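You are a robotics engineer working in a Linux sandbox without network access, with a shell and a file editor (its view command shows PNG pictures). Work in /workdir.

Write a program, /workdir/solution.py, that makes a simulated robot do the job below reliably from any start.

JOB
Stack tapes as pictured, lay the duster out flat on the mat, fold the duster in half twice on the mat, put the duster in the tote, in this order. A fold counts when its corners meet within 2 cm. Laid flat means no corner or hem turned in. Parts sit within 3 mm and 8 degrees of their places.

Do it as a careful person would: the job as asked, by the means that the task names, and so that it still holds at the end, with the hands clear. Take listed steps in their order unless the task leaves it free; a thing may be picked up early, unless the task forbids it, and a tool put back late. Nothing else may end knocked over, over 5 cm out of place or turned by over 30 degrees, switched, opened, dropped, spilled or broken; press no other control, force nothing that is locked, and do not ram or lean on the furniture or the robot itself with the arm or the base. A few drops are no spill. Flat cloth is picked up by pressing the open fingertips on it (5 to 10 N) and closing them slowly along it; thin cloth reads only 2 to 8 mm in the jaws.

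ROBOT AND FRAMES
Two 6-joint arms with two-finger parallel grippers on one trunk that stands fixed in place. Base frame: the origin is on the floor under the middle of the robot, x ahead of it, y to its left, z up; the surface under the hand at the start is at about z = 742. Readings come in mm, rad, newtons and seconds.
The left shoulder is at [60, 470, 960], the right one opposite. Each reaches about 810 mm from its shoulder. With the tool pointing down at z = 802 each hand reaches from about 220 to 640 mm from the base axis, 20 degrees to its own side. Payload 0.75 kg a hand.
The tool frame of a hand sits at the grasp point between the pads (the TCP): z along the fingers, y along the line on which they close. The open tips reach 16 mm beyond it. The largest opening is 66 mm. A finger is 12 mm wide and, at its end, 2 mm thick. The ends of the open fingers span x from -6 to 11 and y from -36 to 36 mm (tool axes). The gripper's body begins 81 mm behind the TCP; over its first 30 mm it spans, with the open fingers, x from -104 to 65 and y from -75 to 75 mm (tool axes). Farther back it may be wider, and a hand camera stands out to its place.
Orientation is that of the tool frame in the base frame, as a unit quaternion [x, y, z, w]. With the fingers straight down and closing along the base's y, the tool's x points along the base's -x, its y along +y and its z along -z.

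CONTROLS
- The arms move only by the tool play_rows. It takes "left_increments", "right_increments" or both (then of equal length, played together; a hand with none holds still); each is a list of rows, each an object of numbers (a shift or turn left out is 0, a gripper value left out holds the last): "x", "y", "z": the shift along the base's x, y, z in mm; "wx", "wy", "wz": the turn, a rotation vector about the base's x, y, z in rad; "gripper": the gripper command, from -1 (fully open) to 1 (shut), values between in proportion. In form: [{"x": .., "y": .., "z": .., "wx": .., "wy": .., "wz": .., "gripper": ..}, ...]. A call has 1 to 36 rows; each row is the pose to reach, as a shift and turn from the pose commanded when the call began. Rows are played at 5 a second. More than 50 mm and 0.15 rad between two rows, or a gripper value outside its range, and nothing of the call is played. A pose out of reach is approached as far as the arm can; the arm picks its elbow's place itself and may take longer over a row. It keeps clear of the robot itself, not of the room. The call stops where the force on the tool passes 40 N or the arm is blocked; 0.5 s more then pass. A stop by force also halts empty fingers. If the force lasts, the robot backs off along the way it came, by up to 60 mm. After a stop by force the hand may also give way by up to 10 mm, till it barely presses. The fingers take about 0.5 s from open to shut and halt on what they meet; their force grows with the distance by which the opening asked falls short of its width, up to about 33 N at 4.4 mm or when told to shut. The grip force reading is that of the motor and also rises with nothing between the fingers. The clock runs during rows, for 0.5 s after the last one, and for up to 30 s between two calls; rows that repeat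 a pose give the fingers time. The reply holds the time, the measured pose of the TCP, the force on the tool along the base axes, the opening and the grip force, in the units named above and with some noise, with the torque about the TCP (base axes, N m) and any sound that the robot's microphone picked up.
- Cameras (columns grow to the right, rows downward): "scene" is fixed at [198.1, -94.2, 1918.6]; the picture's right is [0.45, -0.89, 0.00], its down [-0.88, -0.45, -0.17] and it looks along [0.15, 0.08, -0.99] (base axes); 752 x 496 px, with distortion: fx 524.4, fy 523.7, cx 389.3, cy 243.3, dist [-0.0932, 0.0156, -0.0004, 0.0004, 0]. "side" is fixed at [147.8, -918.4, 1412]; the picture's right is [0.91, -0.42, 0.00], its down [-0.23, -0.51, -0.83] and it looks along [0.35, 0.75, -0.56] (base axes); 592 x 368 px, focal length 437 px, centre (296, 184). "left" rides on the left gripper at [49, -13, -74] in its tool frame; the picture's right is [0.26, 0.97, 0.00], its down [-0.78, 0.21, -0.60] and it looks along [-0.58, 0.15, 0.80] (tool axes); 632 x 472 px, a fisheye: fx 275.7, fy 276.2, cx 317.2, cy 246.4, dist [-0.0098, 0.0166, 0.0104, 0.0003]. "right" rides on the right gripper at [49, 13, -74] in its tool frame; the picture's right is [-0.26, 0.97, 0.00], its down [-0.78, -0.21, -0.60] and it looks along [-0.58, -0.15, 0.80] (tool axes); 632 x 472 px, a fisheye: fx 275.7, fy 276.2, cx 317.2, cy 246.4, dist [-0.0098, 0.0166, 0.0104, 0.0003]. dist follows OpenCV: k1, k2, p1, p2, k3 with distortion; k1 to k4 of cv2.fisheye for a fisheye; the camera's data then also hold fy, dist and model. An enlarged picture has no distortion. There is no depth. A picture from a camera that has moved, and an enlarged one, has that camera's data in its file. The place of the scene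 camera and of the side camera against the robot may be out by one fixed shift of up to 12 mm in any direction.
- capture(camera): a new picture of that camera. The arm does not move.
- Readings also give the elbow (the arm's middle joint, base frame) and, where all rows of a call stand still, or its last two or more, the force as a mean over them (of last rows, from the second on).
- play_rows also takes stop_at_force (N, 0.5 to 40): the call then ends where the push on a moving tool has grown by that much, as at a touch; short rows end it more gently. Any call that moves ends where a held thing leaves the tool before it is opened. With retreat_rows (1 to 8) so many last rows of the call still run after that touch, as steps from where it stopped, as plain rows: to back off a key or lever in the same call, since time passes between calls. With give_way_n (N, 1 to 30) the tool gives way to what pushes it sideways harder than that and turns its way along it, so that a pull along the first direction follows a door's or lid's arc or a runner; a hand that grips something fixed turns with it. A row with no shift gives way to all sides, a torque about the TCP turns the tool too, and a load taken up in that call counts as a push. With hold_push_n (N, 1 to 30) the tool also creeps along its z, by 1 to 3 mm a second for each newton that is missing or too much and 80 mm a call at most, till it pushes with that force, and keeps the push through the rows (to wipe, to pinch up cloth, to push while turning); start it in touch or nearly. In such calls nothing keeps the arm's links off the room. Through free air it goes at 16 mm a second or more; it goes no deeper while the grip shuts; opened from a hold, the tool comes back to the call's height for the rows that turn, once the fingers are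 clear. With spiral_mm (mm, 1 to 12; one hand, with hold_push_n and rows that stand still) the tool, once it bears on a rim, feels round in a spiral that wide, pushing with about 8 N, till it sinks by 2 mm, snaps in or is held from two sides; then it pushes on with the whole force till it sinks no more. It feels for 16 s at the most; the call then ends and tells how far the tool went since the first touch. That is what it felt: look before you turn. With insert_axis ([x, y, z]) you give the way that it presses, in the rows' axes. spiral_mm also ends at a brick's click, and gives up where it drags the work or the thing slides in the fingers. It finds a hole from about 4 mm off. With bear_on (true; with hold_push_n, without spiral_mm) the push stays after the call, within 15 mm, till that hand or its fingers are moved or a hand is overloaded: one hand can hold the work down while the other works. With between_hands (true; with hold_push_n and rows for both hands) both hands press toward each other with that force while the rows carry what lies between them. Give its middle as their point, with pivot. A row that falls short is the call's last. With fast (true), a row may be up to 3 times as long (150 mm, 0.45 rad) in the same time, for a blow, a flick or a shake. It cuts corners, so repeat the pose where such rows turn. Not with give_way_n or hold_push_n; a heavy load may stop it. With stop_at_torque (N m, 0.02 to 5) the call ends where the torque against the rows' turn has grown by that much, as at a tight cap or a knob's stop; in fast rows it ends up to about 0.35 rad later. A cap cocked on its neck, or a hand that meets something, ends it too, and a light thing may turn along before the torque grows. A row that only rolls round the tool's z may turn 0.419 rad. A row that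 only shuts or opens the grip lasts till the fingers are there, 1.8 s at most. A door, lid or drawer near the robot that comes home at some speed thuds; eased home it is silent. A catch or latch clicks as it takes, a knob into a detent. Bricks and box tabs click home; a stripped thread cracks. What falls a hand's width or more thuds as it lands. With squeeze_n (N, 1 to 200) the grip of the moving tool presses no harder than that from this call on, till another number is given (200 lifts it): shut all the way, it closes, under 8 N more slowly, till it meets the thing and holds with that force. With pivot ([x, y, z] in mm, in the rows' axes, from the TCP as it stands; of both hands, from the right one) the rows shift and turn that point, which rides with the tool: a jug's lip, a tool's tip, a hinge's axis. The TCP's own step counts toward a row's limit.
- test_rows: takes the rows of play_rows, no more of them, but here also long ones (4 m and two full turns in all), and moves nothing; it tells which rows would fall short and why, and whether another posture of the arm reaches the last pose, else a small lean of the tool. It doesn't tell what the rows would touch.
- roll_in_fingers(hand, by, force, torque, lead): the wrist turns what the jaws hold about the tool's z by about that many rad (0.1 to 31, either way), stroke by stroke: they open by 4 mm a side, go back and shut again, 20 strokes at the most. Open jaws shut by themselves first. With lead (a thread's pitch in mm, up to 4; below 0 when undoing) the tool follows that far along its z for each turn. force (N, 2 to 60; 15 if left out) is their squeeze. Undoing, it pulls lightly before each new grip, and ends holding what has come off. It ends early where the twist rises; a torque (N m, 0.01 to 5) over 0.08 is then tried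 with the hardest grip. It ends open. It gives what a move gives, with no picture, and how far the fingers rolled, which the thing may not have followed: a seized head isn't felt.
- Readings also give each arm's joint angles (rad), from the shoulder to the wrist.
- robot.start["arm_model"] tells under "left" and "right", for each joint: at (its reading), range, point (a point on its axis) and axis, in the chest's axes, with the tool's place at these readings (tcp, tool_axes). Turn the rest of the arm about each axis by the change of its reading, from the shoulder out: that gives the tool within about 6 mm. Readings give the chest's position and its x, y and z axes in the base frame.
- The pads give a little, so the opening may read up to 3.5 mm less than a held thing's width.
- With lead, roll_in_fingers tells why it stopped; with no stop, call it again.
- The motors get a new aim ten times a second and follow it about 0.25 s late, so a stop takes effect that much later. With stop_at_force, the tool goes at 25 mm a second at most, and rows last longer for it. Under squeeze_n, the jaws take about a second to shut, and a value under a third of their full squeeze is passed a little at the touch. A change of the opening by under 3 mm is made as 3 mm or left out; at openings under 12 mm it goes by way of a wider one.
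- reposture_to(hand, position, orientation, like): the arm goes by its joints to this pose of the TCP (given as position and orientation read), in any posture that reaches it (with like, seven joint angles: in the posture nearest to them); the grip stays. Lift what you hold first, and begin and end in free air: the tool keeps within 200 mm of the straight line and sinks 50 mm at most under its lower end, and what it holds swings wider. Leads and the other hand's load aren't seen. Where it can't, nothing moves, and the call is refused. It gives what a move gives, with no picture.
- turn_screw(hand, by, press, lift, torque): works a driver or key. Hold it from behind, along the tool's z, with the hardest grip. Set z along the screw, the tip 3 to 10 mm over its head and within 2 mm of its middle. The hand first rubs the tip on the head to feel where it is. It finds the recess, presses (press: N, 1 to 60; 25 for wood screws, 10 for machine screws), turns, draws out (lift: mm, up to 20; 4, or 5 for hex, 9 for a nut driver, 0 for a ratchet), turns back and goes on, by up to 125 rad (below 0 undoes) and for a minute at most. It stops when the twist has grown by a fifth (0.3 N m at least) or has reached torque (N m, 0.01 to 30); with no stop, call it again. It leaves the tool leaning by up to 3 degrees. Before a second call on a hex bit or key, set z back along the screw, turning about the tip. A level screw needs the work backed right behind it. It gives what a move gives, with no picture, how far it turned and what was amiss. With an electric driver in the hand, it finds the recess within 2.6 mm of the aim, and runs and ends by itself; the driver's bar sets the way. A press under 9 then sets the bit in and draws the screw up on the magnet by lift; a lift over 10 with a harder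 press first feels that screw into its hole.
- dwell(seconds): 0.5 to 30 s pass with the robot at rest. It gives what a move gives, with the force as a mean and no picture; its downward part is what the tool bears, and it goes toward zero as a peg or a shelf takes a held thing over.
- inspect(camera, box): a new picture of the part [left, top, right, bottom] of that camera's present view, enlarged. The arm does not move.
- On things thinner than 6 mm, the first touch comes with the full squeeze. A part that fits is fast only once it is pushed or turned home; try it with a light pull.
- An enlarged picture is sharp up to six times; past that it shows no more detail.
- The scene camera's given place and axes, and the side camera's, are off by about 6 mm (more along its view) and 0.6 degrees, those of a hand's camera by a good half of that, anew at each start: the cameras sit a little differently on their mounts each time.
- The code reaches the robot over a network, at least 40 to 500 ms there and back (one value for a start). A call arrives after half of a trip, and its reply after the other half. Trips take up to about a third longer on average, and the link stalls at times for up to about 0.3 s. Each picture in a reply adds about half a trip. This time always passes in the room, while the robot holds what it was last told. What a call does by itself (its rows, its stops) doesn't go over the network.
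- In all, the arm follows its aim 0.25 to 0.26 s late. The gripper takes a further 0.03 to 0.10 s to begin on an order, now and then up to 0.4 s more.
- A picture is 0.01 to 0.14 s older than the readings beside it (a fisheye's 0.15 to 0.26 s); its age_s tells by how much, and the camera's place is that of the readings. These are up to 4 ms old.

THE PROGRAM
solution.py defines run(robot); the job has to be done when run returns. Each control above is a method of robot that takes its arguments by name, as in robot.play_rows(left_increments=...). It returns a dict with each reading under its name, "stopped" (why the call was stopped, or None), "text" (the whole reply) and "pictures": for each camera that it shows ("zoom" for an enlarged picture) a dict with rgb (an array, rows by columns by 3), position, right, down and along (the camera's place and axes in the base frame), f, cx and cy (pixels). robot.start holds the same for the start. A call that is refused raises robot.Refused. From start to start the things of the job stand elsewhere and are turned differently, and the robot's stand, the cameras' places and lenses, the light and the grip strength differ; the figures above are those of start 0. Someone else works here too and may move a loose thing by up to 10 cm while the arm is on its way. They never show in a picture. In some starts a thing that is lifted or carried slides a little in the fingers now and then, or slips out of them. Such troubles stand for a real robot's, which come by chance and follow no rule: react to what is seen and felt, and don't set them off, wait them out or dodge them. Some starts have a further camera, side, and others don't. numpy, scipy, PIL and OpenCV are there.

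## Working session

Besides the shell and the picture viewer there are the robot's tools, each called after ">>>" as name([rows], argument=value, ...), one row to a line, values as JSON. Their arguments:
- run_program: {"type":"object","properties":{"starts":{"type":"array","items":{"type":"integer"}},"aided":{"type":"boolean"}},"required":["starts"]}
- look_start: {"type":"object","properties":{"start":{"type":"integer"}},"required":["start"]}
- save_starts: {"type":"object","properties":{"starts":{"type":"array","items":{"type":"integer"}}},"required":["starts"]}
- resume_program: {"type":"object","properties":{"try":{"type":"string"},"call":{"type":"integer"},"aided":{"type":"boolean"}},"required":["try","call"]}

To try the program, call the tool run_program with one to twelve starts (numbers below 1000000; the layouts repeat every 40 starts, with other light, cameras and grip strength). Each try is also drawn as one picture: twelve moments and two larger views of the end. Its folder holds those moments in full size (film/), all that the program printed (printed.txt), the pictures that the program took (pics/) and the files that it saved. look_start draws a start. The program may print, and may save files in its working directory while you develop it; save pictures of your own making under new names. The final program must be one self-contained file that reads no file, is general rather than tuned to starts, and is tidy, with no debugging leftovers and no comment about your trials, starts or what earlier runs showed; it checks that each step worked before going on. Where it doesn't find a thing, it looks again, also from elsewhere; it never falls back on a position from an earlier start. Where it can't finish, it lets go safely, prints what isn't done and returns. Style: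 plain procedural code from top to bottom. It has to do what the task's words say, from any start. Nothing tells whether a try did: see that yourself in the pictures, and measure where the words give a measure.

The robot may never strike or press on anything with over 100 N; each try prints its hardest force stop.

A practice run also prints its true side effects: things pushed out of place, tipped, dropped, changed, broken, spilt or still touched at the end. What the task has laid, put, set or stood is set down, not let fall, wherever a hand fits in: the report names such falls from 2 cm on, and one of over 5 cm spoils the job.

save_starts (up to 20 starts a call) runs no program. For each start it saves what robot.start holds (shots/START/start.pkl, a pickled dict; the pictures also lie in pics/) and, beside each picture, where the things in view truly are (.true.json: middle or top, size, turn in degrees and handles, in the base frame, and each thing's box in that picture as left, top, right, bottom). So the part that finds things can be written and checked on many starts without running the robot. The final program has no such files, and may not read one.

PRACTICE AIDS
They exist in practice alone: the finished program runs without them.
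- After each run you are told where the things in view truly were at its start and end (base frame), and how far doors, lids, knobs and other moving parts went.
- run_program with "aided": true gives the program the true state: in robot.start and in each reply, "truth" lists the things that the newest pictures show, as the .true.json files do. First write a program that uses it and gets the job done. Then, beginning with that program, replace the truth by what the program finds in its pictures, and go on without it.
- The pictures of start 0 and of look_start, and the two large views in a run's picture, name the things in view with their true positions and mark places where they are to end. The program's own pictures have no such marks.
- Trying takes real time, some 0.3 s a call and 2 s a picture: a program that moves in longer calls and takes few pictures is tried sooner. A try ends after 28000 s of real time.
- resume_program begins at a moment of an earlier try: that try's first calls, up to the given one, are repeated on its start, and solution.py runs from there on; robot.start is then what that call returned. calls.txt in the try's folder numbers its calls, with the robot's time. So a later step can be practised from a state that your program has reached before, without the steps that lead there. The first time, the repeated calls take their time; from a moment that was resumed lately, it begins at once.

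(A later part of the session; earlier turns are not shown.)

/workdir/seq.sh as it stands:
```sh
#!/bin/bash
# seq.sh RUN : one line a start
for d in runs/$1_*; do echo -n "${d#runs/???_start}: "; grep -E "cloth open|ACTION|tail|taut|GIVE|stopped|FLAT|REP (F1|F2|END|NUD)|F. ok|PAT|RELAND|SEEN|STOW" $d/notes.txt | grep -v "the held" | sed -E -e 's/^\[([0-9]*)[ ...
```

```bash
cd /workdir; ./seq.sh 107 | cut -c1-700; for s in 200 210 213 216 206 212; do echo == $s; grep -E "REP (F2|END|NUD|HELD|[A-Za-z]*)|SEEN|NUDGE|folded\?" runs/107_start$s/notes.txt | tail -12 | cut -c1-220; done
```

```text
200: <r the force on> .25@177 .25@179 open .36@198 t366 GU .30@217 t378 S337T .45@246 hem S216F .83@271 open .41@288 t383 S363T .64@314 hem S227F .97@343 p11 .99@360 p11 1.00@375 p12 1.00@390 p10 1.00@407 respread .99@434 p13 .99@446 p13 .99@458 hem S239T 1.00@485 p12 1.00@497 p12 .99@510 hem S240T .99@539 p15 .99@551 p15 .99@564 hem S239T .99@591 p14 .98@608 p14 .98@621 hem S239T .99@650 p15 .99@663 p16 .99@678 p8 .99@695 FLAT:439 .49@733 F1:34,7 {12 [16.  9.  9.]} {13 [12.  1.  1.]} .26@781 F2:44 {17 [16.  3.  3.]} .26@786 .25@816 END:36 {8 False} STOW True True 
201: .26@164 .26@166 open GU .27@184 open .50@201 t400 S382T .56@229 hem GU .56@249 hem GU .56@271 hem GU .56@292 open .48@310 t398 S342T .59@339 hem S255F .98@366 FLAT:449 .50@422 F1:4,13 {17 [19.  3.  3.]} {7 [5. 3. 3.]} .27@470 F2:22 SEEN no top F.F .27@475 .27@477 open .31@492 t349 S281T .51@522 hem S248F .60@550 open .28@567 t352 S300T .49@594 hem S219F .74@623 hem S249F .99@652 p8 .99@665 p8 .99@679 FLAT:438 .49@719 F1:13,7 {9 [15. 13.]} {12 [9. 5. 5.]} .25@767 F2:21 {18 [11. 11. 12.]} .25@772 .24@802 END:19 {24 False} .25@816 NUD:21 {20 False} STOW True False .25@821 GU .17@841 .17@843 open GU .17@862 open GU .18@881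 open GU .17@898 open .34@916 t344 S362T 
203: .24@165 .24@167 open .41@185 t390 S400T .48@218 hem S260F .98@247 FLAT:446 .51@285 F1:8,16 {6 [7. 2. 2.]} {15 [16.  4.  4.]} .25@334 F2:14 {18 [14.  5. 12.  5.]} .25@349 NUD:16 {5 [8. 7. 7.]} .25@354 .22@384 END:13 {3 False} STOW True True 
204: .26@165 .26@167 open .36@184 t392 S366T .37@212 hem S233F .47@240 hem S236F .44@267 hem S224F .77@296 open .55@312 t394 S368T .56@341 hem S218F .92@368 respread .97@396 p13 .97@412 p12 .98@429 p10 .98@442 FLAT:432 .50@482 F1:23,1 {5 [2. 4. 4.]} {6 [ 9. 15. 15.]} .25@530 F2:20 {18 [17.  1.]} .25@535 .25@563 END:17 {19 False} .25@576 NUD:14 {12 False} STOW True True 
206: .26@162 .26@164 open .40@184 t372 S351T .69@215 hem S256F 1.00@242 FLAT:451 .51@281 F1:10,11 {11 [12.  3.  3.]} {2 [6. 4.]} .25@330 F2:19 {22 [16. 14. 14.]} .26@346 NUD:19 {20 [17. 14.]} F.F .26@351 .26@353 open .47@368 t388 GU .40@389 t353 S301T .74@418 hem GU .74@438 hem S228F .99@468 p9 1.00@485 FLAT:441 .50@524 F1:4,10 {4 [6. 5.]} {6 [6. 7.]} GU .51@563 {3 False} {6 False} GU .51@601 {18 False} {14 False} GU .52@639 F.F .52@642 .52@644 open .52@659 t503 S444T .37@699 open .37@715 t641 .37@720 t642 .37@724 t642 S512T .33@746 open .42@763 t377 S337T .59@795 hem S248F .98@823 p15 .99@838 p9 .99@855 FLAT:441 RELAND RELAND .49@899 F1:10,18 {6 [ 6. 10. 10.]} {18 [20.  9.  9.]} .25@947 F2:
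209: .25@177 .25@179 open .40@196 t351 S335T .59@224 hem S244F .97@251 p9 .99@266 FLAT:445 .49@305 F1:13,9 {3 [7. 5.]} {7 [7. 2. 2.]} .26@353 F2:24 {22 [20.  3.  3.]} .27@368 NUD:18 {7 [14. 11. 11.]} .27@373 .25@401 END:16 {6 False} STOW True True 
210: .19@162 .19@164 open GU .20@180 open .35@197 t306 S308T .52@231 hem S186F .91@259 respread .93@288 hem S233F .91@318 hem GU .93@341 respread .98@367 FLAT:448 .48@405 F1:4,12 {9 [9. 2. 2.]} {4 [10.  9.]} .25@454 F2:30 {26 [ 4.  4. 23.]} F.F .25@459 .25@461 open .38@478 t330 S361T .45@507 hem S299F .74@541 hem S254F .98@568 p13 .99@585 p11 .99@602 FLAT:436 .49@641 F1:14,19 {7 [8. 3. 3.]} {21 [10. 13.]} .25@689 F2:20 {13 [ 6. 10.]} .25@694 .23@724 END:32 {22 False} .22@738 NUD:25 {16 False} STOW True True 
212: .27@176 .27@178 open .59@195 t421 S373T .55@222 hem S244F .93@252 hem S237F .98@278 FLAT:441 .50@317 F1:6,6 {23 [26.  4.  4.]} F.F .50@322 .50@324 open .44@339 t376 S334T .58@371 hem S251F .95@402 p24 .97@415 p13 .97@432 p10 .99@448 FLAT:445 .50@501 F1:14,6 {6 [10.  6.]} {2 [6. 7. 8.]} .25@550 F2:9 {10 [8. 3. 3.]} .25@555 .23@583 END:18 {17 False} STOW True True 
213: .26@189 .26@191 open .60@207 t421 S381T .60@236 hem S249F .99@264 FLAT:445 .50@303 F1:7,9 {3 [3. 3. 3.]} {5 [5. 5. 5.]} GU .49@341 {2 False} {14 False} GU .51@378 F.F .51@381 .51@383 open .54@400 t408 S372T .63@430 hem S227F .99@458 p10 .99@475 FLAT:443 .50@514 F1:8,11 {20 [22.  4.]} {4 [7. 3. 3.]} GU .50@553 {12 False} {8 False} .26@601 F2:24 {17 [ 9. 15. 15.]} .26@606 .26@634 END:21 {24 False} .25@646 NUD:21 {14 False} STOW True True 
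216: .25@210 .25@212 open .46@229 t399 S345T .73@258 hem S250F .99@284 FLAT:438 .50@323 F1:8,10 {10 [10.  2.  2.]} {8 [12.  4.  4.]} GU .50@362 {13 False} {7 False} GU .51@399 F.F .51@402 .51@404 open .46@422 t382 S276T .83@450 respread .99@477 p10 .99@492 FLAT:445 .48@531 F1:16,8 {8 [10.  4.]} {4 [6. 4. 4.]} .25@579 F2:13 {6 [6. 4. 5.]} .25@584 .21@614 END:29 {20 False} .21@626 NUD:31 {17 False} STOW True True 
217: .24@163 .24@165 open .39@180 t367 S351T .57@209 hem S240F .87@238 hem S250F .92@267 respread 1.00@294 FLAT:445 RELAND RELAND .50@339 F1:7,9 {8 [7. 2. 2.]} {5 [0. 5. 5.]} .25@388 F2:27 {12 [11.  2.  3.]} .25@393 .23@424 END:27 {23 False} STOW True False .23@429 GU .17@449 .17@451 open .56@469 t363 S345T .60@497 hem S238F .88@523 hem GU .88@530 hem S270F .80@562 open .43@579 t403 S363T .61@607 hem S233F .81@636 open .40@653 t402 S360T .59@683 hem S230F .91@712 hem S232F .81@739 open .42@754 t367 .38@759 t363 S333T 
219: <r the force on> .26@170 .26@172 open .42@189 t380 S388T .50@220 hem S260F .99@250 p9 .99@265 FLAT:447 .50@303 F1:5,5 {6 [10.  4.]} {3 [2. 1. 1.]} .25@352 F2:16 {16 [9. 7. 8.]} .25@357 .23@387 END:20 {22 False} .24@401 NUD:30 {30 False} STOW True False .24@406 GU .17@426 .17@428 open .40@445 t382 S373T .54@476 hem GU .54@501 hem GU .54@523 hem S215F .93@548 respread 1.00@576 FLAT:441 .47@617 F1:11,5 F.F .47@621 .47@623 open .36@638 t353 S391T .48@669 hem S237F .93@697 respread .99@743 FLAT:440 .50@782 F1:8,9 {7 [1. 7. 7.]} {4 [9. 7. 8.]} .25@830 F2:11 {8 [10.  5.]} .25@835 .23@866 END:17 {15 False} STOW True True 
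== 200
[736 1311s 2090r] SEEN spread 13 below [12.  1.  1.]
[760 1345s 2166r] REP held 29 from tip [[296, 8, -39], [267, -11, -31], [-2, 3, 7], [-1, 1, 6]] span 133 [1.9, 1.6]
[765 1350s 2179r] REP drawn from tip [[220, 1, -166], [188, -18, -158], [1, 3, 7], [0, 2, 6]] span 131 [1.9, 1.6]
[773 1359s 2203r] REP low from tip [[17, 10, -18], [-13, -3, -16], [0, 3, 7], [-1, 2, 6]] span 131 [1.9, 1.6]
[774 1359s 2204r] REP low (-29 -17  2) (-16  -9 25) (-17 -10 24) z1 0 all 33 at [  0. -50.]
[782 1372s 2221r] REP F2 (-30 -17  3) ( 14 -13  3) (  8 -11  8) z1 0 all 44 at [  0. -50.]
[783 1372s 2222r] folded? open 0.255 sides [162.9 167.3 154.1 162.2] stray 14.5 at [[-120.0, 34.0], [6.0, -68.0], [99.0, 71.0], [-24.0, 164.0]]
[783 1372s 2222r] SEEN spread 17 below [16.  3.  3.]
[805 1404s 2291r] REP held (-28 -17  3) ( 16 -14  3) (  6 -11  8) z1 0 all 43 at [ -1. -50.]
[817 1433s 2365r] REP END (-32 -17  5) (  3 -14  9) ( -8  -6 15) z1 2 all 36 at [ -29. -421.]
[818 1433s 2366r] folded? open 0.245 sides [157.1 165.2 147.9 158.1] stray 7.3 at [[-46.0, -274.0], [-32.0, -431.0], [131.0, -403.0], [111.0, -256.0]]
[818 1433s 2366r] SEEN spread 8 below False
== 210
[682 1278s 2214r] REP low (  0 -16  1) ( -9 -15 29) (-10  -6 17) z1 8 all 30 at [-15. -93.]
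[690 1293s 2231r] REP F2 ( -0 -18  2) ( 15  -5  1) (  1  -2 13) z1 8 all 20 at [-15. -94.]
[691 1293s 2232r] folded? open 0.247 sides [153.  154.6 161.  162. ] stray 8.4 at [[-130.0, -18.0], [-6.0, -107.0], [87.0, 17.0], [-40.0, 116.0]]
[691 1293s 2232r] SEEN spread 13 below [ 6. 10.]
[713 1328s 2295r] REP held ( -1 -19  2) ( 15  -7  0) (  1   0 12) z1 7 all 22 at [-16. -95.]
[725 1353s 2355r] REP END ( -7   4  5) ( -6  10  3) (-24  21 11) z1 9 all 32 at [ -28. -414.]
[726 1353s 2356r] folded? open 0.229 sides [160.3 136.5 155.4 158.6] stray 14.5 at [[-55.0, -417.0], [105.0, -419.0], [124.0, -284.0], [-30.0, -260.0]]
[726 1353s 2356r] SEEN spread 22 below False
[726 1353s 2356r] NUDGE [ 3.8 -5.6]
[739 1372s 2382r] REP NUD ( -7   3  5) ( -3   5  5) (-19  15 13) z1 8 all 25 at [ -27. -416.]
[740 1372s 2383r] folded? open 0.222 sides [150.5 135.9 157.8 153.4] stray 10.4 at [[-44.0, -418.0], [106.0, -418.0], [126.0, -284.0], [-30.0, -265.0]]
[740 1372s 2383r] SEEN spread 16 below False
== 213
[594 946s 1649r] REP low ( -8   4  1) (-19  -5 37) (-20  -7 19) z1 1 all 41 at [-48. -84.]
[602 960s 1669r] REP F2 ( -9   5  2) ( 15   2  0) (  2   3  8) z1 1 all 24 at [-48. -84.]
[603 960s 1670r] folded? open 0.265 sides [169.4 161.4 164.  158.8] stray 6.0 at [[-172.0, 6.0], [-39.0, -98.0], [59.0, 30.0], [-71.0, 129.0]]
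[603 960s 1670r] SEEN spread 17 below [ 9. 15. 15.]
[623 987s 1734r] REP held ( -7   5  2) ( 15   1  0) (  1   2  8) z1 1 all 23 at [-49. -83.]
[635 1010s 1798r] REP END (  0   0  4) ( 20  -2  2) (  1   5  9) z1 2 all 21 at [ -29. -410.]
[636 1010s 1799r] folded? open 0.258 sides [170.  164.8 159.3 153.3] stray 10.9 at [[-31.0, -261.0], [-37.0, -431.0], [128.0, -424.0], [122.0, -264.0]]
[636 1010s 1799r] SEEN spread 24 below False
[636 1010s 1799r] NUDGE [ 7.8 -6.2]
[647 1024s 1831r] REP NUD ( -1   0  4) ( 20  -2  2) (  6  -0 11) z1 2 all 21 at [ -28. -411.]
[648 1024s 1832r] folded? open 0.252 sides [165.2 158.  159.3 153.7] stray 5.0 at [[-29.0, -267.0], [-30.0, -432.0], [128.0, -424.0], [124.0, -264.0]]
[648 1024s 1832r] SEEN spread 14 below False
== 216
[572 872s 1514r] REP low ( -4  -3  9) (-12  -2 25) (-11  -4 20) z1 0 all 28 at [-50. -73.]
[580 896s 1554r] REP F2 ( -2  -1  2) ( 11   2  2) (  6   1  7) z1 0 all 13 at [-50. -73.]
[581 896s 1555r] folded? open 0.250 sides [154.6 159.8 164.5 159.1] stray 13.7 at [[-170.0, 13.0], [-48.0, -82.0], [62.0, 33.0], [-67.0, 135.0]]
[581 896s 1555r] SEEN spread 6 below [6. 4. 5.]
[603 924s 1626r] REP held ( 12  -1  2) ( 27   2  2) ( 18   4  6) z1 0 all 27 at [-49. -74.]
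[615 948s 1709r] REP END (  8  12  2) ( 29   2  2) ( 15  13  9) z1 2 all 29 at [  -6. -399.]
[616 948s 1710r] folded? open 0.214 sides [146.1 139.5 142.6 162.3] stray 9.5 at [[-44.0, -289.0], [-17.0, -433.0], [120.0, -411.0], [117.0, -268.0]]
[616 948s 1710r] SEEN spread 20 below False
[616 948s 1710r] NUDGE [ 5.2 -8.5]
[627 961s 1740r] REP NUD (  8  14  4) ( 31   1  2) ( 20  10  8) z1 2 all 31 at [  -5. -399.]
[628 961s 1741r] folded? open 0.214 sides [145.8 136.8 145.2 162.9] stray 7.9 at [[-44.0, -292.0], [-13.0, -434.0], [122.0, -410.0], [117.0, -265.0]]
[628 961s 1741r] SEEN spread 17 below False
== 206
[940 1519s 2625r] REP low (  7  -9  4) ( -5  -5 25) ( -8 -18 13) z1 0 all 26 at [-64.  74.]
[948 1532s 2637r] REP F2 (  7  -7  4) (  7   1  7) (-11 -16 12) z1 0 all 26 at [-64.  74.]
[949 1532s 2638r] folded? open 0.253 sides [161.  154.5 160.  160.9] stray 5.3 at [[-179.0, -25.0], [-69.0, -143.0], [46.0, -40.0], [-58.0, 82.0]]
[949 1532s 2638r] SEEN spread 16 below [16.  1.  1.]
[972 1561s 2697r] REP held (  4  -5  3) (  3   3  6) (-13 -15 12) z1 0 all 25 at [-67.  72.]
[984 1584s 2759r] REP END ( -2  -3  4) ( -3   9  6) (-15 -10 15) z1 2 all 24 at [ 113. -404.]
[985 1584s 2760r] folded? open 0.221 sides [164.9 135.4 155.8 140. ] stray 15.2 at [[-44.0, -398.0], [121.0, -404.0], [131.0, -269.0], [-24.0, -260.0]]
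[985 1584s 2760r] SEEN spread 21 below False
[985 1584s 2760r] NUDGE [3.8 6. ]
[1001 1603s 2813r] REP NUD (  7  -4  3) (  6   8  4) ( -3  -4 15) z1 2 all 19 at [ 114. -406.]
[1002 1603s 2814r] folded? open 0.236 sides [167.4 144.7 162.7 143.4] stray 13.7 at [[-43.0, -403.0], [124.0, -419.0], [138.0, -275.0], [-24.0, -261.0]]
[1002 1603s 2814r] SEEN spread 9 below False
== 212
[504 809s 1410r] SEEN spread 2 below [6. 7. 8.]
[529 842s 1480r] REP held 29 from tip [[289, 18, -33], [288, 13, -20], [-1, 16, 10], [-2, 8, 6]] span 136 [1.6, 2.7]
[534 846s 1496r] REP drawn from tip [[223, 7, -165], [222, 3, -152], [1, 16, 10], [0, 7, 6]] span 131 [1.6, 2.7]
[542 854s 1523r] REP low from tip [[16, 16, -15], [16, 14, -9], [1, 17, 9], [0, 8, 6]] span 131 [1.6, 2.7]
[543 854s 1525r] REP low (  0  -1  6) (-15   1 24) (-16  -8 21) z1 0 all 28 at [-44. -86.]
[551 867s 1541r] REP F2 (  0  -1  3) (  4  -0  4) ( -2  -2  9) z1 0 all 9 at [-44. -86.]
[552 867s 1542r] folded? open 0.248 sides [155.8 154.1 156.5 163.3] stray 2.4 at [[-171.0, -5.0], [-40.0, -89.0], [49.0, 37.0], [-78.0, 129.0]]
[552 867s 1542r] SEEN spread 10 below [8. 3. 3.]
[572 891s 1596r] REP held ( 11  -0  2) ( 15  -1  3) (  5  -3  7) z1 0 all 16 at [-44. -86.]
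[584 919s 1670r] REP END ( -4   2  5) ( -2   2  6) (-17   1  9) z1 2 all 18 at [ -29. -415.]
[585 919s 1671r] folded? open 0.234 sides [151.4 151.6 146.9 161.6] stray 5.9 at [[-34.0, -264.0], [-30.0, -416.0], [121.0, -411.0], [127.0, -264.0]]
[585 919s 1671r] SEEN spread 17 below False
```

```bash
cd /workdir; cat src/i_fold.py
```

```text
# ---------------------------------------------------------------- folding

def corner_in(pic, guess, out, side, z=MAT_Z + 3):
    """Where a picture shows the corner expected at guess, with edges facing out and side, and how much its tip is cut off; or None."""
    outline = cloth_outline(pic, guess - 15 * (out + side), 70, z, 1000)
    if outline is None:
        return None
    local = (outline - guess) @ np.array([out, side]).T
    inside = local[local.sum(1).argmax()] - local
    edges = [local[(abs(inside[:, 1 - i] - 14) < 7) & (inside[:, i] < 25), i] for i in (0, 1)]
    if min(map(len, edges)) == 0:
        return None
    around = local[norm(inside) < 50]
    return guess + edges[0].max() * out + edges[1].max() * side, (around.max(0).sum() - around.sum(1).max()) / np.sqrt(2)


def hem_yaw(ends):
    """The bearing across a hem with these ends (hand: place), the left hand's end being on the left."""
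    return bearing(ends["left"] - ends["right"]) - np.pi / 2


def see_corners(guesses, sense, tolerance, hands=HANDS):
    """Each hand looks at its corner of a hem that faces along its yaw (sense 1) or against it; the corners, or None."""
    way, corners = heading(hem_yaw(guesses)), dict(guesses)
    for hand in hands:
        pic = look(hand)
        found = corner_in(pic, guesses[hand], sense * way, SIDE[hand] * across(way))
        if tolerance > 30: keep_pic('p_' + hand, pic, guess=guesses[hand], way=way)  # DEV
        note('corner', hand, found and ((found[0] - guesses[hand]) @ np.array([way, across(way)]).T, from_mat(found[0]), round(float(found[1]), 1)))  # DEV
        if found is None or norm(found[0] - guesses[hand]) > tolerance:
            return None
        corners[hand], state["cut"][hand] = found
    return corners


def hem_rotation(hand, yaw):
    """The hand's rotation on a hem: closing across it, and leaning along it so that the wrists keep apart."""
    return tool(yaw - SIDE[hand] * np.pi / 2, state["hem"]["lean"][hand])


def hem_points(corners, ahead):
    """Where the hands hold a hem with these corners, moved ahead along its yaw."""
    way = heading(hem_yaw(corners))
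    return {hand: corners[hand] + ahead * way - SIDE[hand] * state["hem"]["inset"][hand] * across(way) for hand in HANDS}


def hem_at(middle, yaw):
    """The corners of the held hem when it has this middle and yaw."""
    return {hand: middle + SIDE[hand] * state["hem"]["length"] / 2 * across(heading(yaw)) for hand in HANDS}


def held_hem():
    """The middle of the held hem and the bearing across it."""
    tips, insets = {hand: tip(hand)[:2] for hand in HANDS}, state["hem"]["inset"]
    yaw = hem_yaw(tips)
    return (tips["left"] + tips["right"] + (insets["left"] - insets["right"]) * across(heading(yaw))) / 2, yaw


def carry_hem(stops, step=18.0, rest=0):
    """Take the held hem through stops (corners, ahead, height); tells whether both hands still have it."""
    move({hand: [leaning(hand, at(hem_points(corners, ahead)[hand], MAT_Z + height), hem_rotation(hand, hem_yaw(corners)))
                 for corners, ahead, height in stops] for hand in HANDS}, step, rest)
    return holds_cloth(HANDS)


def take_hem(corners, insets, leans, sweep=None):
    """Pick up the hem between these corners (hand: xy), by a pinch or by a sweep that wide; tells whether both hands have it."""
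    hem = state["hem"] = dict(inset=dict(insets), lean=leans, reach={})
    empty, opening = HANDS, sweep or HEM_SPAN

    def grips():
        return {hand: (hem_points(corners, opening / 2 - GRIP_MARGIN)[hand], hem_rotation(hand, hem_yaw(corners))) for hand in empty}

    for _ in range(3):
        corners = hover(grips(), opening) and see_corners(corners, -1, 25, empty)
        if not corners or not touch_down(grips()):
            return False
        corners = see_corners(corners, -1, 7, empty) or corners
        way = heading(hem_yaw(corners))
        hem.setdefault("span", norm(tip("left") - tip("right")))
        for hand in empty:
            hem["inset"][hand] = SIDE[hand] * (corners[hand] - tip(hand)[:2]) @ across(way)
            hem["reach"][hand] = (tip(hand)[:2] - corners[hand]) @ way + opening / 2
        note('hold', {k: {h: round(float(state['hem'][k][h]), 1) for h in HANDS} for k in ('reach', 'inset')}, round(state['hem']['span']))  # DEV
        if sweep_up({hand: way for hand in empty}, sweep) if sweep else pinch_up(empty):
            hem["length"] = hem["span"] + sum(hem["inset"].values())
            return holds_cloth(HANDS)
        empty = [hand for hand in HANDS if not holds_cloth([hand])]
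        if len(empty) == 1:
            move({OTHER[empty[0]]: [shifted(OTHER[empty[0]], 0, 12)]}, 12)
    return False
def see_target(guesses, sense, tab):
    """Hold the hem back from the one with corners near guesses, on which it is to lie, and look at these corners."""
    held = carry_hem([(guesses, -(tab + 75) * sense, 78)], rest=2)
    keep_state('mid'); mark_top() if state['hem']['length'] > 250 else 0  # DEV
    return held and see_corners(guesses, sense, 70)


def lay_on(corners, sense, tab, left_share):
    """Bring the held hem down, tab short of the one with these corners, along its yaw (sense 1) or against it.

    left_share is the weight of the left corner against the right one in lining the hems up."""
    yaw = hem_yaw(corners)
    middle = corners["right"] + left_share * (corners["left"] - corners["right"])
    corners = hem_at(middle + (0.5 - left_share) * state["hem"]["length"] * across(heading(yaw)), yaw)
    for distance, height in ((tab + 28, 42), (tab + 11, 25), (tab, 15)):
        for hand in HANDS:
            trust_reading(hand)
        carry_hem([(corners, -distance * sense, height)], 12, 1)
    for hand in HANDS: note('low', hand, from_mat(tip(hand)), (tip(hand) - at(hem_points(corners, -tab * sense)[hand], MAT_Z + 15)) @ turn(hem_yaw(corners) * UP), grip_width(hand))  # DEV
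    keep_state('low')  # DEV
    return holds_cloth(HANDS)


def near_end(outline):
    """The two corners (hand: xy) of the outline's side that faces the robot."""
    corners = fit_box(outline)
    right, left = sorted(corners[np.argsort(from_mat(corners)[:, 0])[:2]], key=lambda corner: corner[1])
    return dict(left=left, right=right)


def open_hand():
    """The hand on whose side the folded duster's open edges lie: the side to which the mat stands."""
    return "left" if state["mat"][0][1] > 0 else "right"


def fold_place():
    """The middle of the first fold's open hem and the bearing across it: askew, so that both hands reach it steeply."""
    side = SIDE[open_hand()]
    far_y = side * min(side * on_mat(0, side * (MAT_HALF[1] - 27))[1], 245)
    near = np.array([on_mat(nearest(), 0)[0], far_y - side * DUSTER_SIDE * np.sin(FOLD_SKEW)])
    return near + DUSTER_SIDE / 2 * heading(side * FOLD_SKEW), side * (FOLD_SKEW - np.pi / 2)


def take_near_hem(outline):
    """Pick up the flat duster's near hem, past what is turned in at its corners; tells whether both hands have it."""
    ends = near_end(outline)
    insets = {hand: max(18, 1.4 * norm(outline - ends[hand]).min() + 10) for hand in HANDS}
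    return take_hem(ends, insets, dict(left=0.0, right=0.0))
def hang_up(goal, yaw, ahead):
    """Lift the duster by the held hem till it hangs free, ahead of goal along yaw; tells whether the hands still have it."""
    start, start_yaw = held_hem()
    return carry_hem([(hem_at(start + share ** 2 * (goal - start), start_yaw + share ** 2 * (yaw - start_yaw)), ahead * share ** 2,
                       (HANG + 22) * min(1, 0.15 + 1.15 * share)) for share in np.linspace(0.15, 1, 7)], 30, 5)


def carry_by_stages(corners, stages, step, trust):
    """Take the held hem through stages of stops (ahead of corners, height), making up for the arms' lag before each."""
    for stops in stages:
        for hand in HANDS:
            trust_reading(hand, trust)
        if not carry_hem([(corners, ahead, height) for ahead, height in stops], step, 1):
            return False
    return True


def respread(outline):
    """Hang the nearly flat duster up by its near hem and trail it down again."""
    goal, yaw, far = on_mat(nearest() - 2, np.clip(-state["mat"][0][1], -12, 12)), state["mat"][1], DUSTER_SIDE + 30
    stages = ((far - 10, HANG + 8), (far - 120, HANG - 25), (TAB + 30, 34)), ((TAB + 5, 14),)
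    if not (take_near_hem(outline) and hang_up(goal, yaw, far) and carry_by_stages(hem_at(goal, yaw), stages, 20, 0.7)):
        return give_up()
    release()


def trail_lower_half(goal, yaw):
    """Hang the duster up and trail half of it down, its hem's middle aimed at goal; the corners of that hem, or None."""
    half, guesses = DUSTER_SIDE / 2, hem_at(goal, yaw)
    stops = ((-68, HANG + 8), (60, HANG - 28), (95, HANG - 45), (half + 10, HANG - half))
    if not (hang_up(goal, yaw, -80) and carry_by_stages(guesses, [stops], 18, 0.5)):
        return None
    for hand in HANDS:
        trust_reading(hand, 0.5)
    return see_target(guesses, -1, TAB + 10)


def fold_once(outline):
    """Hang the flat duster up by its near hem, turn it and lay it down doubled over, the crease toward the tote.

    Returns the corners of the lower half."""
    if not take_near_hem(outline):
        return give_up()
    goal, yaw = fold_place()
    for _ in range(2):
        corners = trail_lower_half(goal, yaw)
        if not holds_cloth(HANDS):
            return give_up()
        if corners and max(state["cut"].values()) < 14 and norm(corners["left"] - corners["right"]) > DUSTER_SIDE - 24:
            break
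        note('RELAND')  # DEV
    if not corners:
        return give_up()
    yaw = hem_yaw(corners)
    top = hem_at((corners["left"] + corners["right"]) / 2 + DEV.get('shear', 3) * SIDE[open_hand()] * across(heading(yaw)), yaw)
    near = OTHER[open_hand()]
    state["hem"]["lean"][near] = least_lean(near, at(hem_points(top, 10)[near], MAT_Z), yaw - SIDE[near] * np.pi / 2, spare=20) or 0.0
    if not lay_on(top, -1, DEV.get('tab1', TAB + 3), 0.5):
        return give_up()
    f1_report('low')  # DEV
    release()
    return corners


def layer_left_behind(hand, corner, way):
    """Whether the hand's camera still shows cloth on the mat at the corner that it has lifted along way."""
    pic = look(hand)
    colours, _ = plan_view(pic, corner + 13 * way - 38 * SIDE[hand] * across(way), 8, MAT_Z + 2, 1.0)
    keep_pic('p_behind', pic, tip=tip(hand), way=way, corner=corner); note('behind %.2f' % (yellowness(colours) > 0.3).mean(), grip_width(hand))  # DEV
    return (yellowness(colours) > 0.3).mean() > 0.2
def draw_nearer(start, yaw):
    """Draw the oblong by its end, which lay at start, until both hands reach over its other end; the corners expected there, or None."""
    for length in range(int(DUSTER_SIDE), 0, -10):
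        guesses = hem_at(start + length * heading(yaw), yaw)
        if all(in_reach(hand, tip_pose(at(point, MAT_Z + 15), hem_rotation(hand, yaw)), 15) for hand, point in hem_points(guesses, -45).items()):
            break
    room = min(point[0] - BODY_FRONT_X - 90 for point in hem_points(guesses, 0).values()) / np.cos(yaw)
    back = np.clip(room, 190, DEV.get('back', 250))
    height = np.interp(back, (190, 220, 250), (170, 143, 105))
    note('draw', length, 'back', back)  # DEV
    if not carry_hem([(guesses, (60 - length - back) / 2, 0.7 * height), (guesses, -back, height)], rest=1):
        return None
    held_report('drawn')  # DEV
    for hand in HANDS:
        trust_reading(hand, 0.5)
    return carry_hem([(guesses, -165, min(145, height + 20))]) and guesses


def fold_again(outline, sweep):
    """Sweep up the oblong's near end and draw it nearer, then turn that end over onto the other; the corners below, or None."""
    first, second, ends = open_hand(), OTHER[open_hand()], near_end(outline)
    top = top_corner(outline, hem_yaw(ends) + SIDE[first] * 0.75 * np.pi, "near", MAT_Z + 5)
    short = 0 if top is None else (ends[first] - top[:2]) @ unit(ends[first] - ends[second])
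    note('top short %.1f' % short)  # DEV
    if not take_hem(ends, {first: np.clip(short + 8, 12, 24), second: 8}, {first: 0.39, second: 0.47}, sweep):
        return give_up()
    keep_state('held'); held_report('held %d' % sweep); snap(first, 'held', (170, 90, 490, 330))  # DEV
    start = (ends["left"] + ends["right"]) / 2
    yaw = bearing(fit_box(outline).mean(0) - start)
    reach = state["hem"]["reach"][first]
    if not carry_hem([(hem_at(start, yaw), reach + 14, 45)], rest=1) or layer_left_behind(first, ends[first], heading(yaw)) or grip_width(first) < 1.3:
        carry_hem([(hem_at(start, yaw), reach - 12, 14)], rest=1)
        return give_up()
    tab = 0.6 * reach + DEV.get('tab', 6)
    guesses = draw_nearer(start, yaw)
    corners = guesses and see_target(guesses, 1, tab)
    aside = DEV.get('aside', 4) * SIDE[first] * across(heading(yaw))
    if not corners or not lay_on({hand: corners[hand] + aside for hand in HANDS}, 1, tab, float(first == "left")):
        return give_up()
    held_report('low'); f2_report('low'); snap(first, 'low', (170, 90, 490, 330))  # DEV
    release()
    return corners
# ---------------------------------------------------------------- into the tote

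def from_compartment(points):
    """Places in the axes of the tote, counted from the middle of its free compartment."""
    way = heading(state["tote"][1])
    return (points - tote_point(COMPARTMENT_X, 0)) @ np.array([way, across(way)]).T


def put_in_tote(outline):
    """Sweep up the folded duster's last crease and trail the duster into the tote over its rim, which combs the hems flat.

    Returns the bearing from that crease into the duster, or None if it was not carried there."""
    ends = near_end(outline)
    yaw = hem_yaw(ends)
    plan = plan_grip("right", outline, ((ends["left"] + ends["right"]) / 2 + 10 * heading(yaw), yaw, 0.05), PLEAT_SPAN / 2 - GRIP_MARGIN)
    if not plan or not take({"right": plan}, PLEAT_SPAN):
        return give_up(["right"])
    keep_state('held'); f2_report('held')  # DEV
    free, start = DUSTER_SIDE / 2 - PLEAT_SPAN + 22, tip("right")[:2]
    lift = [at(start + 25 * heading(yaw), MAT_Z + free - 34), at(start + 50 * heading(yaw), MAT_Z + free + 45)]
    sense, yaws = np.sign(np.sin(hand_yaw("right") - yaw)), {"right": state["tote"][1]}
    DEV['sense'] = sense  # DEV
    if not (carry({"right": lift}, {"right": hand_yaw("right")}, 20)
            and carry({"right": line(tip("right"), at(tote_point(COMPARTMENT_X, -165 * sense), MAT_Z + free + 45), 5)}, yaws, 20, 3)):
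        return give_up(["right"])
    for stops in (((-160, free + 8), (-105, free), (-70, free - 20), (-40, free - 48)), ((-10, 48), (20, 30)), ((38, 14),)):
        trust_reading("right", 0.7)
        carry({"right": [at(tote_point(COMPARTMENT_X, y * sense), TOTE_FLOOR_Z + height) for y, height in stops]}, yaws, 12, 1)
    held = holds_cloth(["right"])
    release(["right"])
    return state["tote"][1] - sense * np.pi / 2 if held else None


def take_from_tote():
    """If the duster lies in the tote or on its rim, lift it back onto the mat."""
    for _ in range(4):
        see_tote()
        outline = see_duster()[1]
        inside = outline[abs(from_compartment(outline)).max(1) < TOTE_HALF[1] - 5]
        if len(inside) < 200:
            return
        place = inside.mean(0)
        if take({"right": (0, place, reaching("right", at(place, MAT_Z - 12))[1], heading(0))}):
            goal = at(on_mat(nearest() + 70, 30), MAT_Z + 12)
            carry({"right": [tip("right") + 320 * UP, goal + 330 * UP, goal]}, {"right": outward("right", goal)})
        give_up(["right"])
    raise Unfinished("the duster could not be taken back out of the tote")
```

```bash
cd /workdir; cat src/f_cloth.py
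```

```text
# ---------------------------------------------------------------- seeing the duster

def yellowness(colours):
    red, green, blue = np.moveaxis(colours, -1, 0)
    return (np.minimum(red, 1.15 * green) - blue) / (np.maximum(red, green) + 20) * (green > 0.5 * red)


def cloth_outline(pic, middle, half, z=MAT_Z + 2, least_area=6000):
    """The outline of the largest yellow patch, anticlockwise with a point every mm, or None."""
    colours, origin = plan_view(pic, middle, half, z, 1.0)
    mask = (smooth(yellowness(colours), 0.8) > 0.3).astype(np.uint8)
    mask = cv2.morphologyEx(mask, cv2.MORPH_OPEN, np.ones((3, 3), np.uint8))
    contours = cv2.findContours(mask, cv2.RETR_EXTERNAL, cv2.CHAIN_APPROX_NONE)[0]
    if not contours or max(map(cv2.contourArea, contours)) < least_area:
        return None
    points = max(contours, key=cv2.contourArea)[:, 0, ::-1] + origin
    if cv2.contourArea(points.astype(np.float32), True) < 0:
        points = points[::-1]
    points = gaussian_filter1d(points, 1.2, axis=0, mode="wrap")
    closed = np.vstack([points, points[:1]])
    run = np.r_[0, np.cumsum(norm(np.diff(closed, axis=0)))]
    return np.column_stack([np.interp(np.arange(0, run[-1], 1.0), run, closed[:, i]) for i in (0, 1)])


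def see_duster(idle=HANDS):
    """Take the idle hands out of the view; a close picture of the duster and its outline."""
    park(idle)
    for camera in ("scene", "scene", "left", "right"):
        rough = cloth_outline(look(camera), on_mat(0, 60), (280, 600))
        if rough is None:
            continue
        middle = (rough.min(0) + rough.max(0)) / 2
        radius = norm(rough - middle).max() + 25
        pic = look_closely(at(middle, MAT_Z), radius)
        outline = cloth_outline(pic, middle, radius)
        if outline is not None:
            log_cloth(pic, outline)  # DEV
            return pic, outline
    raise Unfinished("the duster was not found")


def openness(outline):
    """The share of the whole duster's area that the outline holds."""
    return cv2.contourArea(outline.astype(np.float32)) / DUSTER_SIDE ** 2


def angles_along(outline, span):
    """The inner angle at each point of the outline, between the points span mm before and after it."""
    before, after = np.roll(outline, span, 0) - outline, np.roll(outline, -span, 0) - outline
    return (bearing(before.T) - bearing(after.T)) % (2 * np.pi)


def hem_likeness(pic, outline):
    """How much each point of the outline looks like a bare hem, from 0 to 1.

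    Unlike most folds a hem runs straight, has no shading along its rim and cuts the twill at 45 degrees."""
    inward = across(unit(np.roll(outline, -6, 0) - np.roll(outline, 6, 0)).T).T
    places = outline[:, None] + np.arange(2, 21)[:, None] * inward[:, None]
    pixels = project(pic, np.insert(places.reshape(-1, 2), 2, MAT_Z + 2, axis=1)).reshape(places.shape)
    strip = np.log(np.nan_to_num(sample(pic["rgb"][..., :2].sum(2, dtype=float), pixels)) + 5)
    shading = np.ptp(gaussian_filter1d(strip[:, :9], 6, axis=0, mode="wrap"), axis=1)
    ripple = (smooth(strip, 1) - smooth(strip, 3))[:, 1:]
    ripple /= np.sqrt(smooth(ripple ** 2, 4) + 0.005 ** 2)
    run, depth = np.indices(ripple.shape)
    waves = [np.exp(2j * np.pi * (run + slope * depth) / TWILL_PITCH) for slope in (-1, 1)]
    twill = np.max([abs(gaussian_filter1d((ripple * wave).mean(1), 13, mode="wrap")) for wave in waves], axis=0)
    bend = angles_along(outline, 10) - np.pi
    return gaussian_filter1d(np.exp(-(shading / 0.065) ** 2 - (bend / 0.35) ** 2) * np.minimum(twill / 0.16, 1), 5, mode="wrap")


def stretch(outline, first, last):
    """The part of the outline from one index to another."""
    return np.roll(outline, -first, 0)[:(last - first) % len(outline) + 1]


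def bulge(points):
    """How far points stray from the line between the first and the last."""
    return abs((points - points[0]) @ across(unit(points[-1] - points[0]))).max()


def fit_box(outline):
    """The corners, anticlockwise, where the four main sides of a roughly oblong outline meet."""
    corners = cv2.boxPoints(cv2.minAreaRect(outline.astype(np.float32))).astype(float)
    corners = corners if cv2.contourArea(corners.astype(np.float32), True) > 0 else corners[::-1]
    for _ in range(2):
        ends = [norm(outline - corner).argmin() for corner in corners]
        lines = []
        for first, last in zip(ends, np.roll(ends, -1)):
            side = stretch(outline, first, last)
            side = side[len(side) // 7:len(side) - len(side) // 7]
            if len(side) < 20:
                return corners
            lines.append(cv2.fitLine(side.astype(np.float32), cv2.DIST_HUBER, 0, 0.01, 0.01).reshape(2, 2))
        for k in range(4):
            (way, point), (next_way, next_point) = lines[k - 1], lines[k]
            if abs(across(next_way) @ way) > 0.5:
                corners[k] = point + way * (across(next_way) @ (next_point - point)) / (across(next_way) @ way)
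    return corners


def depths_in(outline, corners):
    """How deep each point of the outline lies within the polygon with these corners."""
    return np.array([cv2.pointPolygonTest(corners.astype(np.float32), (float(x), float(y)), True) for x, y in outline])


def box_misfit(outline, corners):
    """How far the outline stays from each corner, and how far it strays from the sides."""
    return np.array([norm(outline - corner).min() for corner in corners]), abs(depths_in(outline, corners)).max()


def from_mat(points):
    """Places in the mat's own axes."""
    middle, yaw = state["mat"]
    return (np.asarray(points)[..., :2] - middle) @ np.array([heading(yaw), across(heading(yaw))]).T


def sides_of(corners):
    return norm(np.roll(corners, -1, 0) - corners)


def overhang(points):
    """How far points lie outside the mat."""
    return (abs(from_mat(points)) - MAT_HALF).max()


def lies_flat(outline, tolerance):
    """Whether the outline is the whole square on the mat, with every corner out."""
    corners = fit_box(outline)
    gaps, stray = box_misfit(outline, corners)
    note('flat? open %.3f' % openness(outline), 'sides', sides_of(corners), 'gaps', gaps, 'stray %.1f' % stray, 'at', from_mat(corners).round().tolist())  # DEV
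    return (openness(outline) > 0.98 - tolerance / 600 and sides_of(corners).min() > DUSTER_SIDE - 4 - 0.6 * tolerance
            and max(*gaps, stray) < tolerance and overhang(corners) < tolerance + 2)


def weave_at(pic, corner, axes, reach, z):
    """The cloth's fine speckle round a corner, a pixel a mm along two axes from -reach to 50 + reach."""
    steps = np.arange(-reach, 50 + reach, 0.5)
    places = corner + steps[:, None, None] * axes[0] + steps[None, :, None] * axes[1]
    pixels = project(pic, np.insert(places.reshape(-1, 2), 2, z, axis=1)).reshape(places.shape).astype(np.float32)
    colours = cv2.remap(pic["rgb"].astype(np.float32), pixels, None, cv2.INTER_LINEAR)
    shade = smooth(np.log(colours[..., :2].sum(2) + 5), 1.0)[::2, ::2]
    cloth = cv2.erode((yellowness(colours)[::2, ::2] > 0.3).astype(np.float32), np.ones((5, 5), np.uint8))
    return np.clip(shade - smooth(shade * cloth, 2.2) / np.maximum(smooth(cloth, 2.2), 1e-3), -0.03, 0.03) * cloth


def inward_axes(corners, index):
    """The directions of the two sides that leave a box's corner, at right angles."""
    first = unit(unit(corners[(index + 1) % 4] - corners[index]) - across(unit(corners[index - 1] - corners[index])))
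    return np.array([first, across(first)])


def note_weave(outline):
    """Note the speckle at the flat duster's corners, by which they are known when they lie on other layers."""
    corners = fit_box(outline)
    weaves = [weave_at(look_closely(at(corners[i] + 25 * inward_axes(corners, i).sum(0), MAT_Z), 65), corners[i], inward_axes(corners, i), 0, MAT_Z + 2)
              for i in np.argsort(from_mat(corners)[:, 0])]
    state["weave"] = dict(near=weaves[:2], far=weaves[2:])


def weave_match(view, weave):
    """How well the weave fits at each place of the view; its parts may lie a mm astray, as they do on crinkled cloth."""
    size = len(view) - len(weave) + 1
    parts = [cv2.matchTemplate(view[row:, column:], weave[row:row + 17, column:column + 17], cv2.TM_CCORR_NORMED)[:size, :size]
             for row in (5, 19, 33) for column in (5, 19, 33)]
    return np.mean([cv2.dilate(part, np.ones((3, 3), np.uint8)) for part in parts], axis=0)


def top_corner(outline, towards, hem, z):
    """Where the top layer has a corner of the flat duster's near or far hem, at the outline's corner that lies towards a bearing.

    Returns that place with its height over the layer, or None. A tip whose own weave does not show counts as curled."""
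    corners, reach = fit_box(outline), 36
    index = np.argmax(corners @ heading(towards))
    corner, axes = corners[index], inward_axes(corners, index)
    pic = look_closely(at(corner + 25 * axes.sum(0), MAT_Z), 75)
    matches = []
    for angle in np.radians(np.arange(-15, 16, 3)):
        turned = axes @ np.array([heading(angle), across(heading(angle))])
        view = weave_at(pic, corner, turned, reach, z)
        for weave in state["weave"][hem] + [weave.T.copy() for weave in state["weave"][hem]]:
            score = weave_match(view, weave)
            row, column = np.unravel_index(score.argmax(), score.shape)
            tip_score = cv2.matchTemplate(view[row:row + 28, column:column + 28], weave[4:24, 4:24], cv2.TM_CCORR_NORMED)
            matches.append((score.max(), tip_score.max(), corner + np.array([row - reach, column - reach]) @ turned))
    score, tip_score, place = max(matches, key=lambda match: match[0])
    keep_pic('p_top', pic, corner=corner, axes=axes, weave=state['weave'], hem=hem); note('top corner', hem, 'score %.2f fine %.2f' % (score, tip_score), from_mat(place), 'box', from_mat(corner))  # DEV
    curl = np.interp(tip_score, (0.2, 0.55), (1, 0))
    return at(place + 9 * curl ** 2 * axes.sum(0), 16 * curl) if score > 0.32 else None
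```

```bash
cd /workdir; ls runs | sed 's/_.*//' | uniq -c | tail -12; cat > tmp/st1.py <<'E'
import re,glob,numpy as np
np.set_printoptions(suppress=True, linewidth=200, precision=0)
for run in range(98,108):
    out={'F1':[], 'F2':[], 'held':[], 'END':[]}
    for d in sorted(glob.glob('runs/%03d_*/notes.txt'%run)):
        for l in open(d):
            m=re.search(r'REP (F2|END|held) \((.*?)\) \((.*?)\) \((.*?)\)',l)
            if m: out[m[1]].append([float(x) for k in (2,3,4) for x in m[k].split()])
            m=re.search(r'REP F1 2-1 \[(.*?)\].*3-4 \[(.*?)\]',l)
            if m: out['F1'].append([float(x) for k in (1,2) for x in m[k].split()])
    for k,v in out.items():
        if len(v)>2:
            v=np.array(v); print(run,k,len(v),'med',np.median(v,0),'mad',1.48*np.median(abs(v-np.median(v,0)),0))
E
python3 tmp/st1.py; grep -n "shear" src_102/i_fold.py src_104/i_fold.py | cut -c1-170; grep -hE "REP (F1|F2|END)" runs/107_*/notes.txt | cut -d']' -f2- | cut -c1-110
```

```text
      1 096
      1 097
      1 098
      1 099
      1 100
      1 101
     12 102
     12 103
     12 104
      1 105
      1 106
     12 107
102 F1 9 med [ 7. -5. 11.  0.] mad [4. 1. 3. 1.]
102 F2 7 med [  5.  -5.   2.  -3.   2.   2.  -1. -15.  12.] mad [ 1.  3.  1. 27. 12.  3. 18. 25.  3.]
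103 F1 13 med [ 6. -4.  6. -2.] mad [4. 4. 6. 6.]
103 F2 8 med [  2.  -3.   4.   7.  -4.   5. -10.  -2.  14.] mad [4. 4. 3. 5. 6. 7. 9. 3. 8.]
104 F1 19 med [ 6. -3.  6. -3.] mad [6. 3. 4. 7.]
104 F2 15 med [ 4.  0.  3.  9.  1.  7. -6. -4. 11.] mad [ 3.  3.  3.  9.  3.  4. 13.  7.  4.]
104 held 6 med [ 4. -0.  2. 10.  2.  4.  5. -2. 10.] mad [ 4.  3.  1. 13. 10.  1. 16. 12.  2.]
104 END 6 med [-6.  0.  4. 10. -4.  4. -3.  2. 10.] mad [ 2.  7.  1. 20. 10.  2. 10.  9.  2.]
107 F1 21 med [-1. -4.  4. -1.] mad [4. 6. 4. 4.]
107 F2 16 med [-2. -1.  2. 10. -2.  7.  0. -2.  9.] mad [3. 4. 1. 7. 6. 5. 7. 5. 4.]
107 held 13 med [ 0. -1.  2. 15. -1.  4.  1. -2.  8.] mad [6. 4. 1. 6. 6. 3. 6. 4. 1.]
107 END 13 med [-4.  0.  5.  3.  2.  6. -8.  3. 11.] mad [ 4.  6.  1. 12.  6.  4. 13. 12.  3.]
src_102/i_fold.py:200:    top = hem_at((corners["left"] + corners["right"]) / 2 + DEV.get('shear', 11) * SIDE[open_hand()] * across(heading(yaw)), yaw)
src_104/i_fold.py:194:    top = hem_at((corners["left"] + corners["right"]) / 2 + DEV.get('shear', 6) * SIDE[open_hand()] * across(heading(yaw)), yaw)
 REP F1 2-1 [-29. -16.] z [0. 8.] 3-4 [-6.  3.] z [ 9. 12.] pairs 34 7
 REP F2 (-30 -17  3) ( 14 -13  3) (  8 -11  8) z1 0 all 44 at [  0. -50.]
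 REP END (-32 -17  5) (  3 -14  9) ( -8  -6 15) z1 2 all 36 at [ -29. -421.]
 REP F1 2-1 [-3.  1.] z [0. 2.] 3-4 [ 9. -8.] z [0. 3.] pairs 4 13
 REP F2 ( -2   0  2) ( 17  -7 11) ( 10   4  5) z1 0 all 22 at [-70. -74.]
 REP F1 2-1 [-7.  0.] z [ 3. 14.] 3-4 [-3.  4.] z [11. 16.] pairs 13 7
 REP F2 ( -7   1  9) ( 14  -3 10) ( -5  -2 12) z1 0 all 21 at [-44. -80.]
 REP END ( -7   1 10) ( 12  -2 11) ( -7  -1 14) z1 2 all 19 at [ -37. -414.]
 REP F1 2-1 [-0. -7.] z [2. 5.] 3-4 [ 8. -2.] z [ 0. 14.] pairs 8 16
 REP F2 (  1  -7  2) (  8 -10  6) ( -2  -2  9) z1 0 all 14 at [-39.  96.]
 REP END ( -5 -10  4) ( -2 -11  6) (  1  -7 14) z1 3 all 13 at [ 120. -405.]
 REP F1 2-1 [ 7. -8.] z [ 0. 20.] 3-4 [0. 0.] z [1. 2.] pairs 23 1
 REP F2 ( -3   1  6) (  4  -6 18) ( -9 -12  9) z1 0 all 20 at [ -22. -107.]
 REP END ( -5   6  6) (  0   2 16) (-15   3  9) z1 2 all 17 at [ -35. -411.]
 REP F1 2-1 [-6. -8.] z [0. 1.] 3-4 [ 2. -5.] z [ 1. 10.] pairs 10 11
 REP F2 ( -1  -4  1) ( 10 -10 12) ( -0  -6 16) z1 0 all 19 at [-35.  94.]
 REP F1 2-1 [-1. -3.] z [6. 9.] 3-4 [9. 4.] z [0. 4.] pairs 4 10
 REP F1 2-1 [ 6. -7.] z [0. 4.] 3-4 [ 7. 13.] z [0. 9.] pairs 10 18
 REP F2 (  7  -7  4) (  7   1  7) (-11 -16 12) z1 0 all 26 at [-64.  74.]
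 REP END ( -2  -3  4) ( -3   9  6) (-15 -10 15) z1 2 all 24 at [ 113. -404.]
 REP F1 2-1 [ -7. -11.] z [0. 2.] 3-4 [4. 1.] z [ 3. 11.] pairs 13 9
 REP F2 ( -2 -12  1) (  8   1 15) (  5 -14 19) z1 0 all 24 at [-33. -67.]
 REP END (  1  -5  3) ( 11   8  2) (  6   3 10) z1 2 all 16 at [ -21. -407.]
 REP F1 2-1 [-1.  2.] z [13. 16.] 3-4 [ 4. -9.] z [1. 8.] pairs 4 12
 REP F2 ( -4   1  8) ( 17 -20  9) (  4  -7  6) z1 8 all 30 at [ -23. -100.]
 REP F1 2-1 [ 10. -10.] z [ 9. 11.] 3-4 [  4. -10.] z [ 3. 19.] pairs 14 19
 REP F2 ( -0 -18  2) ( 15  -5  1) (  1  -2 13) z1 8 all 20 at [-15. -94.]
 REP END ( -7   4  5) ( -6  10  3) (-24  21 11) z1 9 all 32 at [ -28. -414.]
 REP F1 2-1 [-2. -3.] z [0. 5.] 3-4 [ 5. -2.] z [1. 4.] pairs 6 6
 REP F1 2-1 [-1. -4.] z [ 1. 14.] 3-4 [ 2. -3.] z [4. 9.] pairs 14 6
 REP F2 (  0  -1  3) (  4  -0  4) ( -2  -2  9) z1 0 all 9 at [-44. -86.]
 REP END ( -4   2  5) ( -2   2  6) (-17   1  9) z1 2 all 18 at [ -29. -415.]
 REP F1 2-1 [ 3. -4.] z [2. 7.] 3-4 [3. 1.] z [0. 8.] pairs 7 9
 REP F1 2-1 [-3. -5.] z [1. 7.] 3-4 [9. 0.] z [0. 7.] pairs 8 11
 REP F2 ( -9   5  2) ( 15   2  0) (  2   3  8) z1 1 all 24 at [-48. -84.]
 REP END (  0   0  4) ( 20  -2  2) (  1   5  9) z1 2 all 21 at [ -29. -410.]
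 REP F1 2-1 [-0. -7.] z [7. 4.] 3-4 [ 2. -5.] z [0. 8.] pairs 8 10
 REP F1 2-1 [-2. -7.] z [ 0. 14.] 3-4 [ 4. -1.] z [ 6. 13.] pairs 16 8
 REP F2 ( -2  -1  2) ( 11   2  2) (  6   1  7) z1 0 all 13 at [-50. -73.]
 REP END (  8  12  2) ( 29   2  2) ( 15  13  9) z1 2 all 29 at [  -6. -399.]
 REP F1 2-1 [-4.  3.] z [0. 5.] 3-4 [-4.  1.] z [0. 8.] pairs 7 9
 REP F2 ( -4   3  4) (  0  -1  9) (-17  -4 22) z1 1 all 27 at [-77.  57.]
 REP END ( -0  -5 19) (  3   6 17) (-21  11 26) z1 14 all 27 at [ 104. -419.]
 REP F1 2-1 [0. 0.] z [1. 6.] 3-4 [ 4. -4.] z [4. 4.] pairs 5 5
 REP F2 (  0   0  2) ( 10  -1  7) ( -5  -0 13) z1 0 all 16 at [-29. -61.]
 REP END ( -1   0  5) ( 16 -10  7) ( -0  -6 15) z1 3 all 20 at [ -31. -405.]
 REP F1 2-1 [3. 5.] z [0. 9.] 3-4 [-3. -1.] z [5. 9.] pairs 11 5
 REP F1 2-1 [ 5. -3.] z [ 5. 11.] 3-4 [7. 5.] z [3. 4.] pairs 8 9
 REP F2 (  4  -3  8) ( -5   3  6) (  3  -1  9) z1 2 all 11 at [-41. -57.]
 REP END ( -4  -3 11) (-16   6  6) (-11   3  9) z1 4 all 17 at [ -24. -416.]
```

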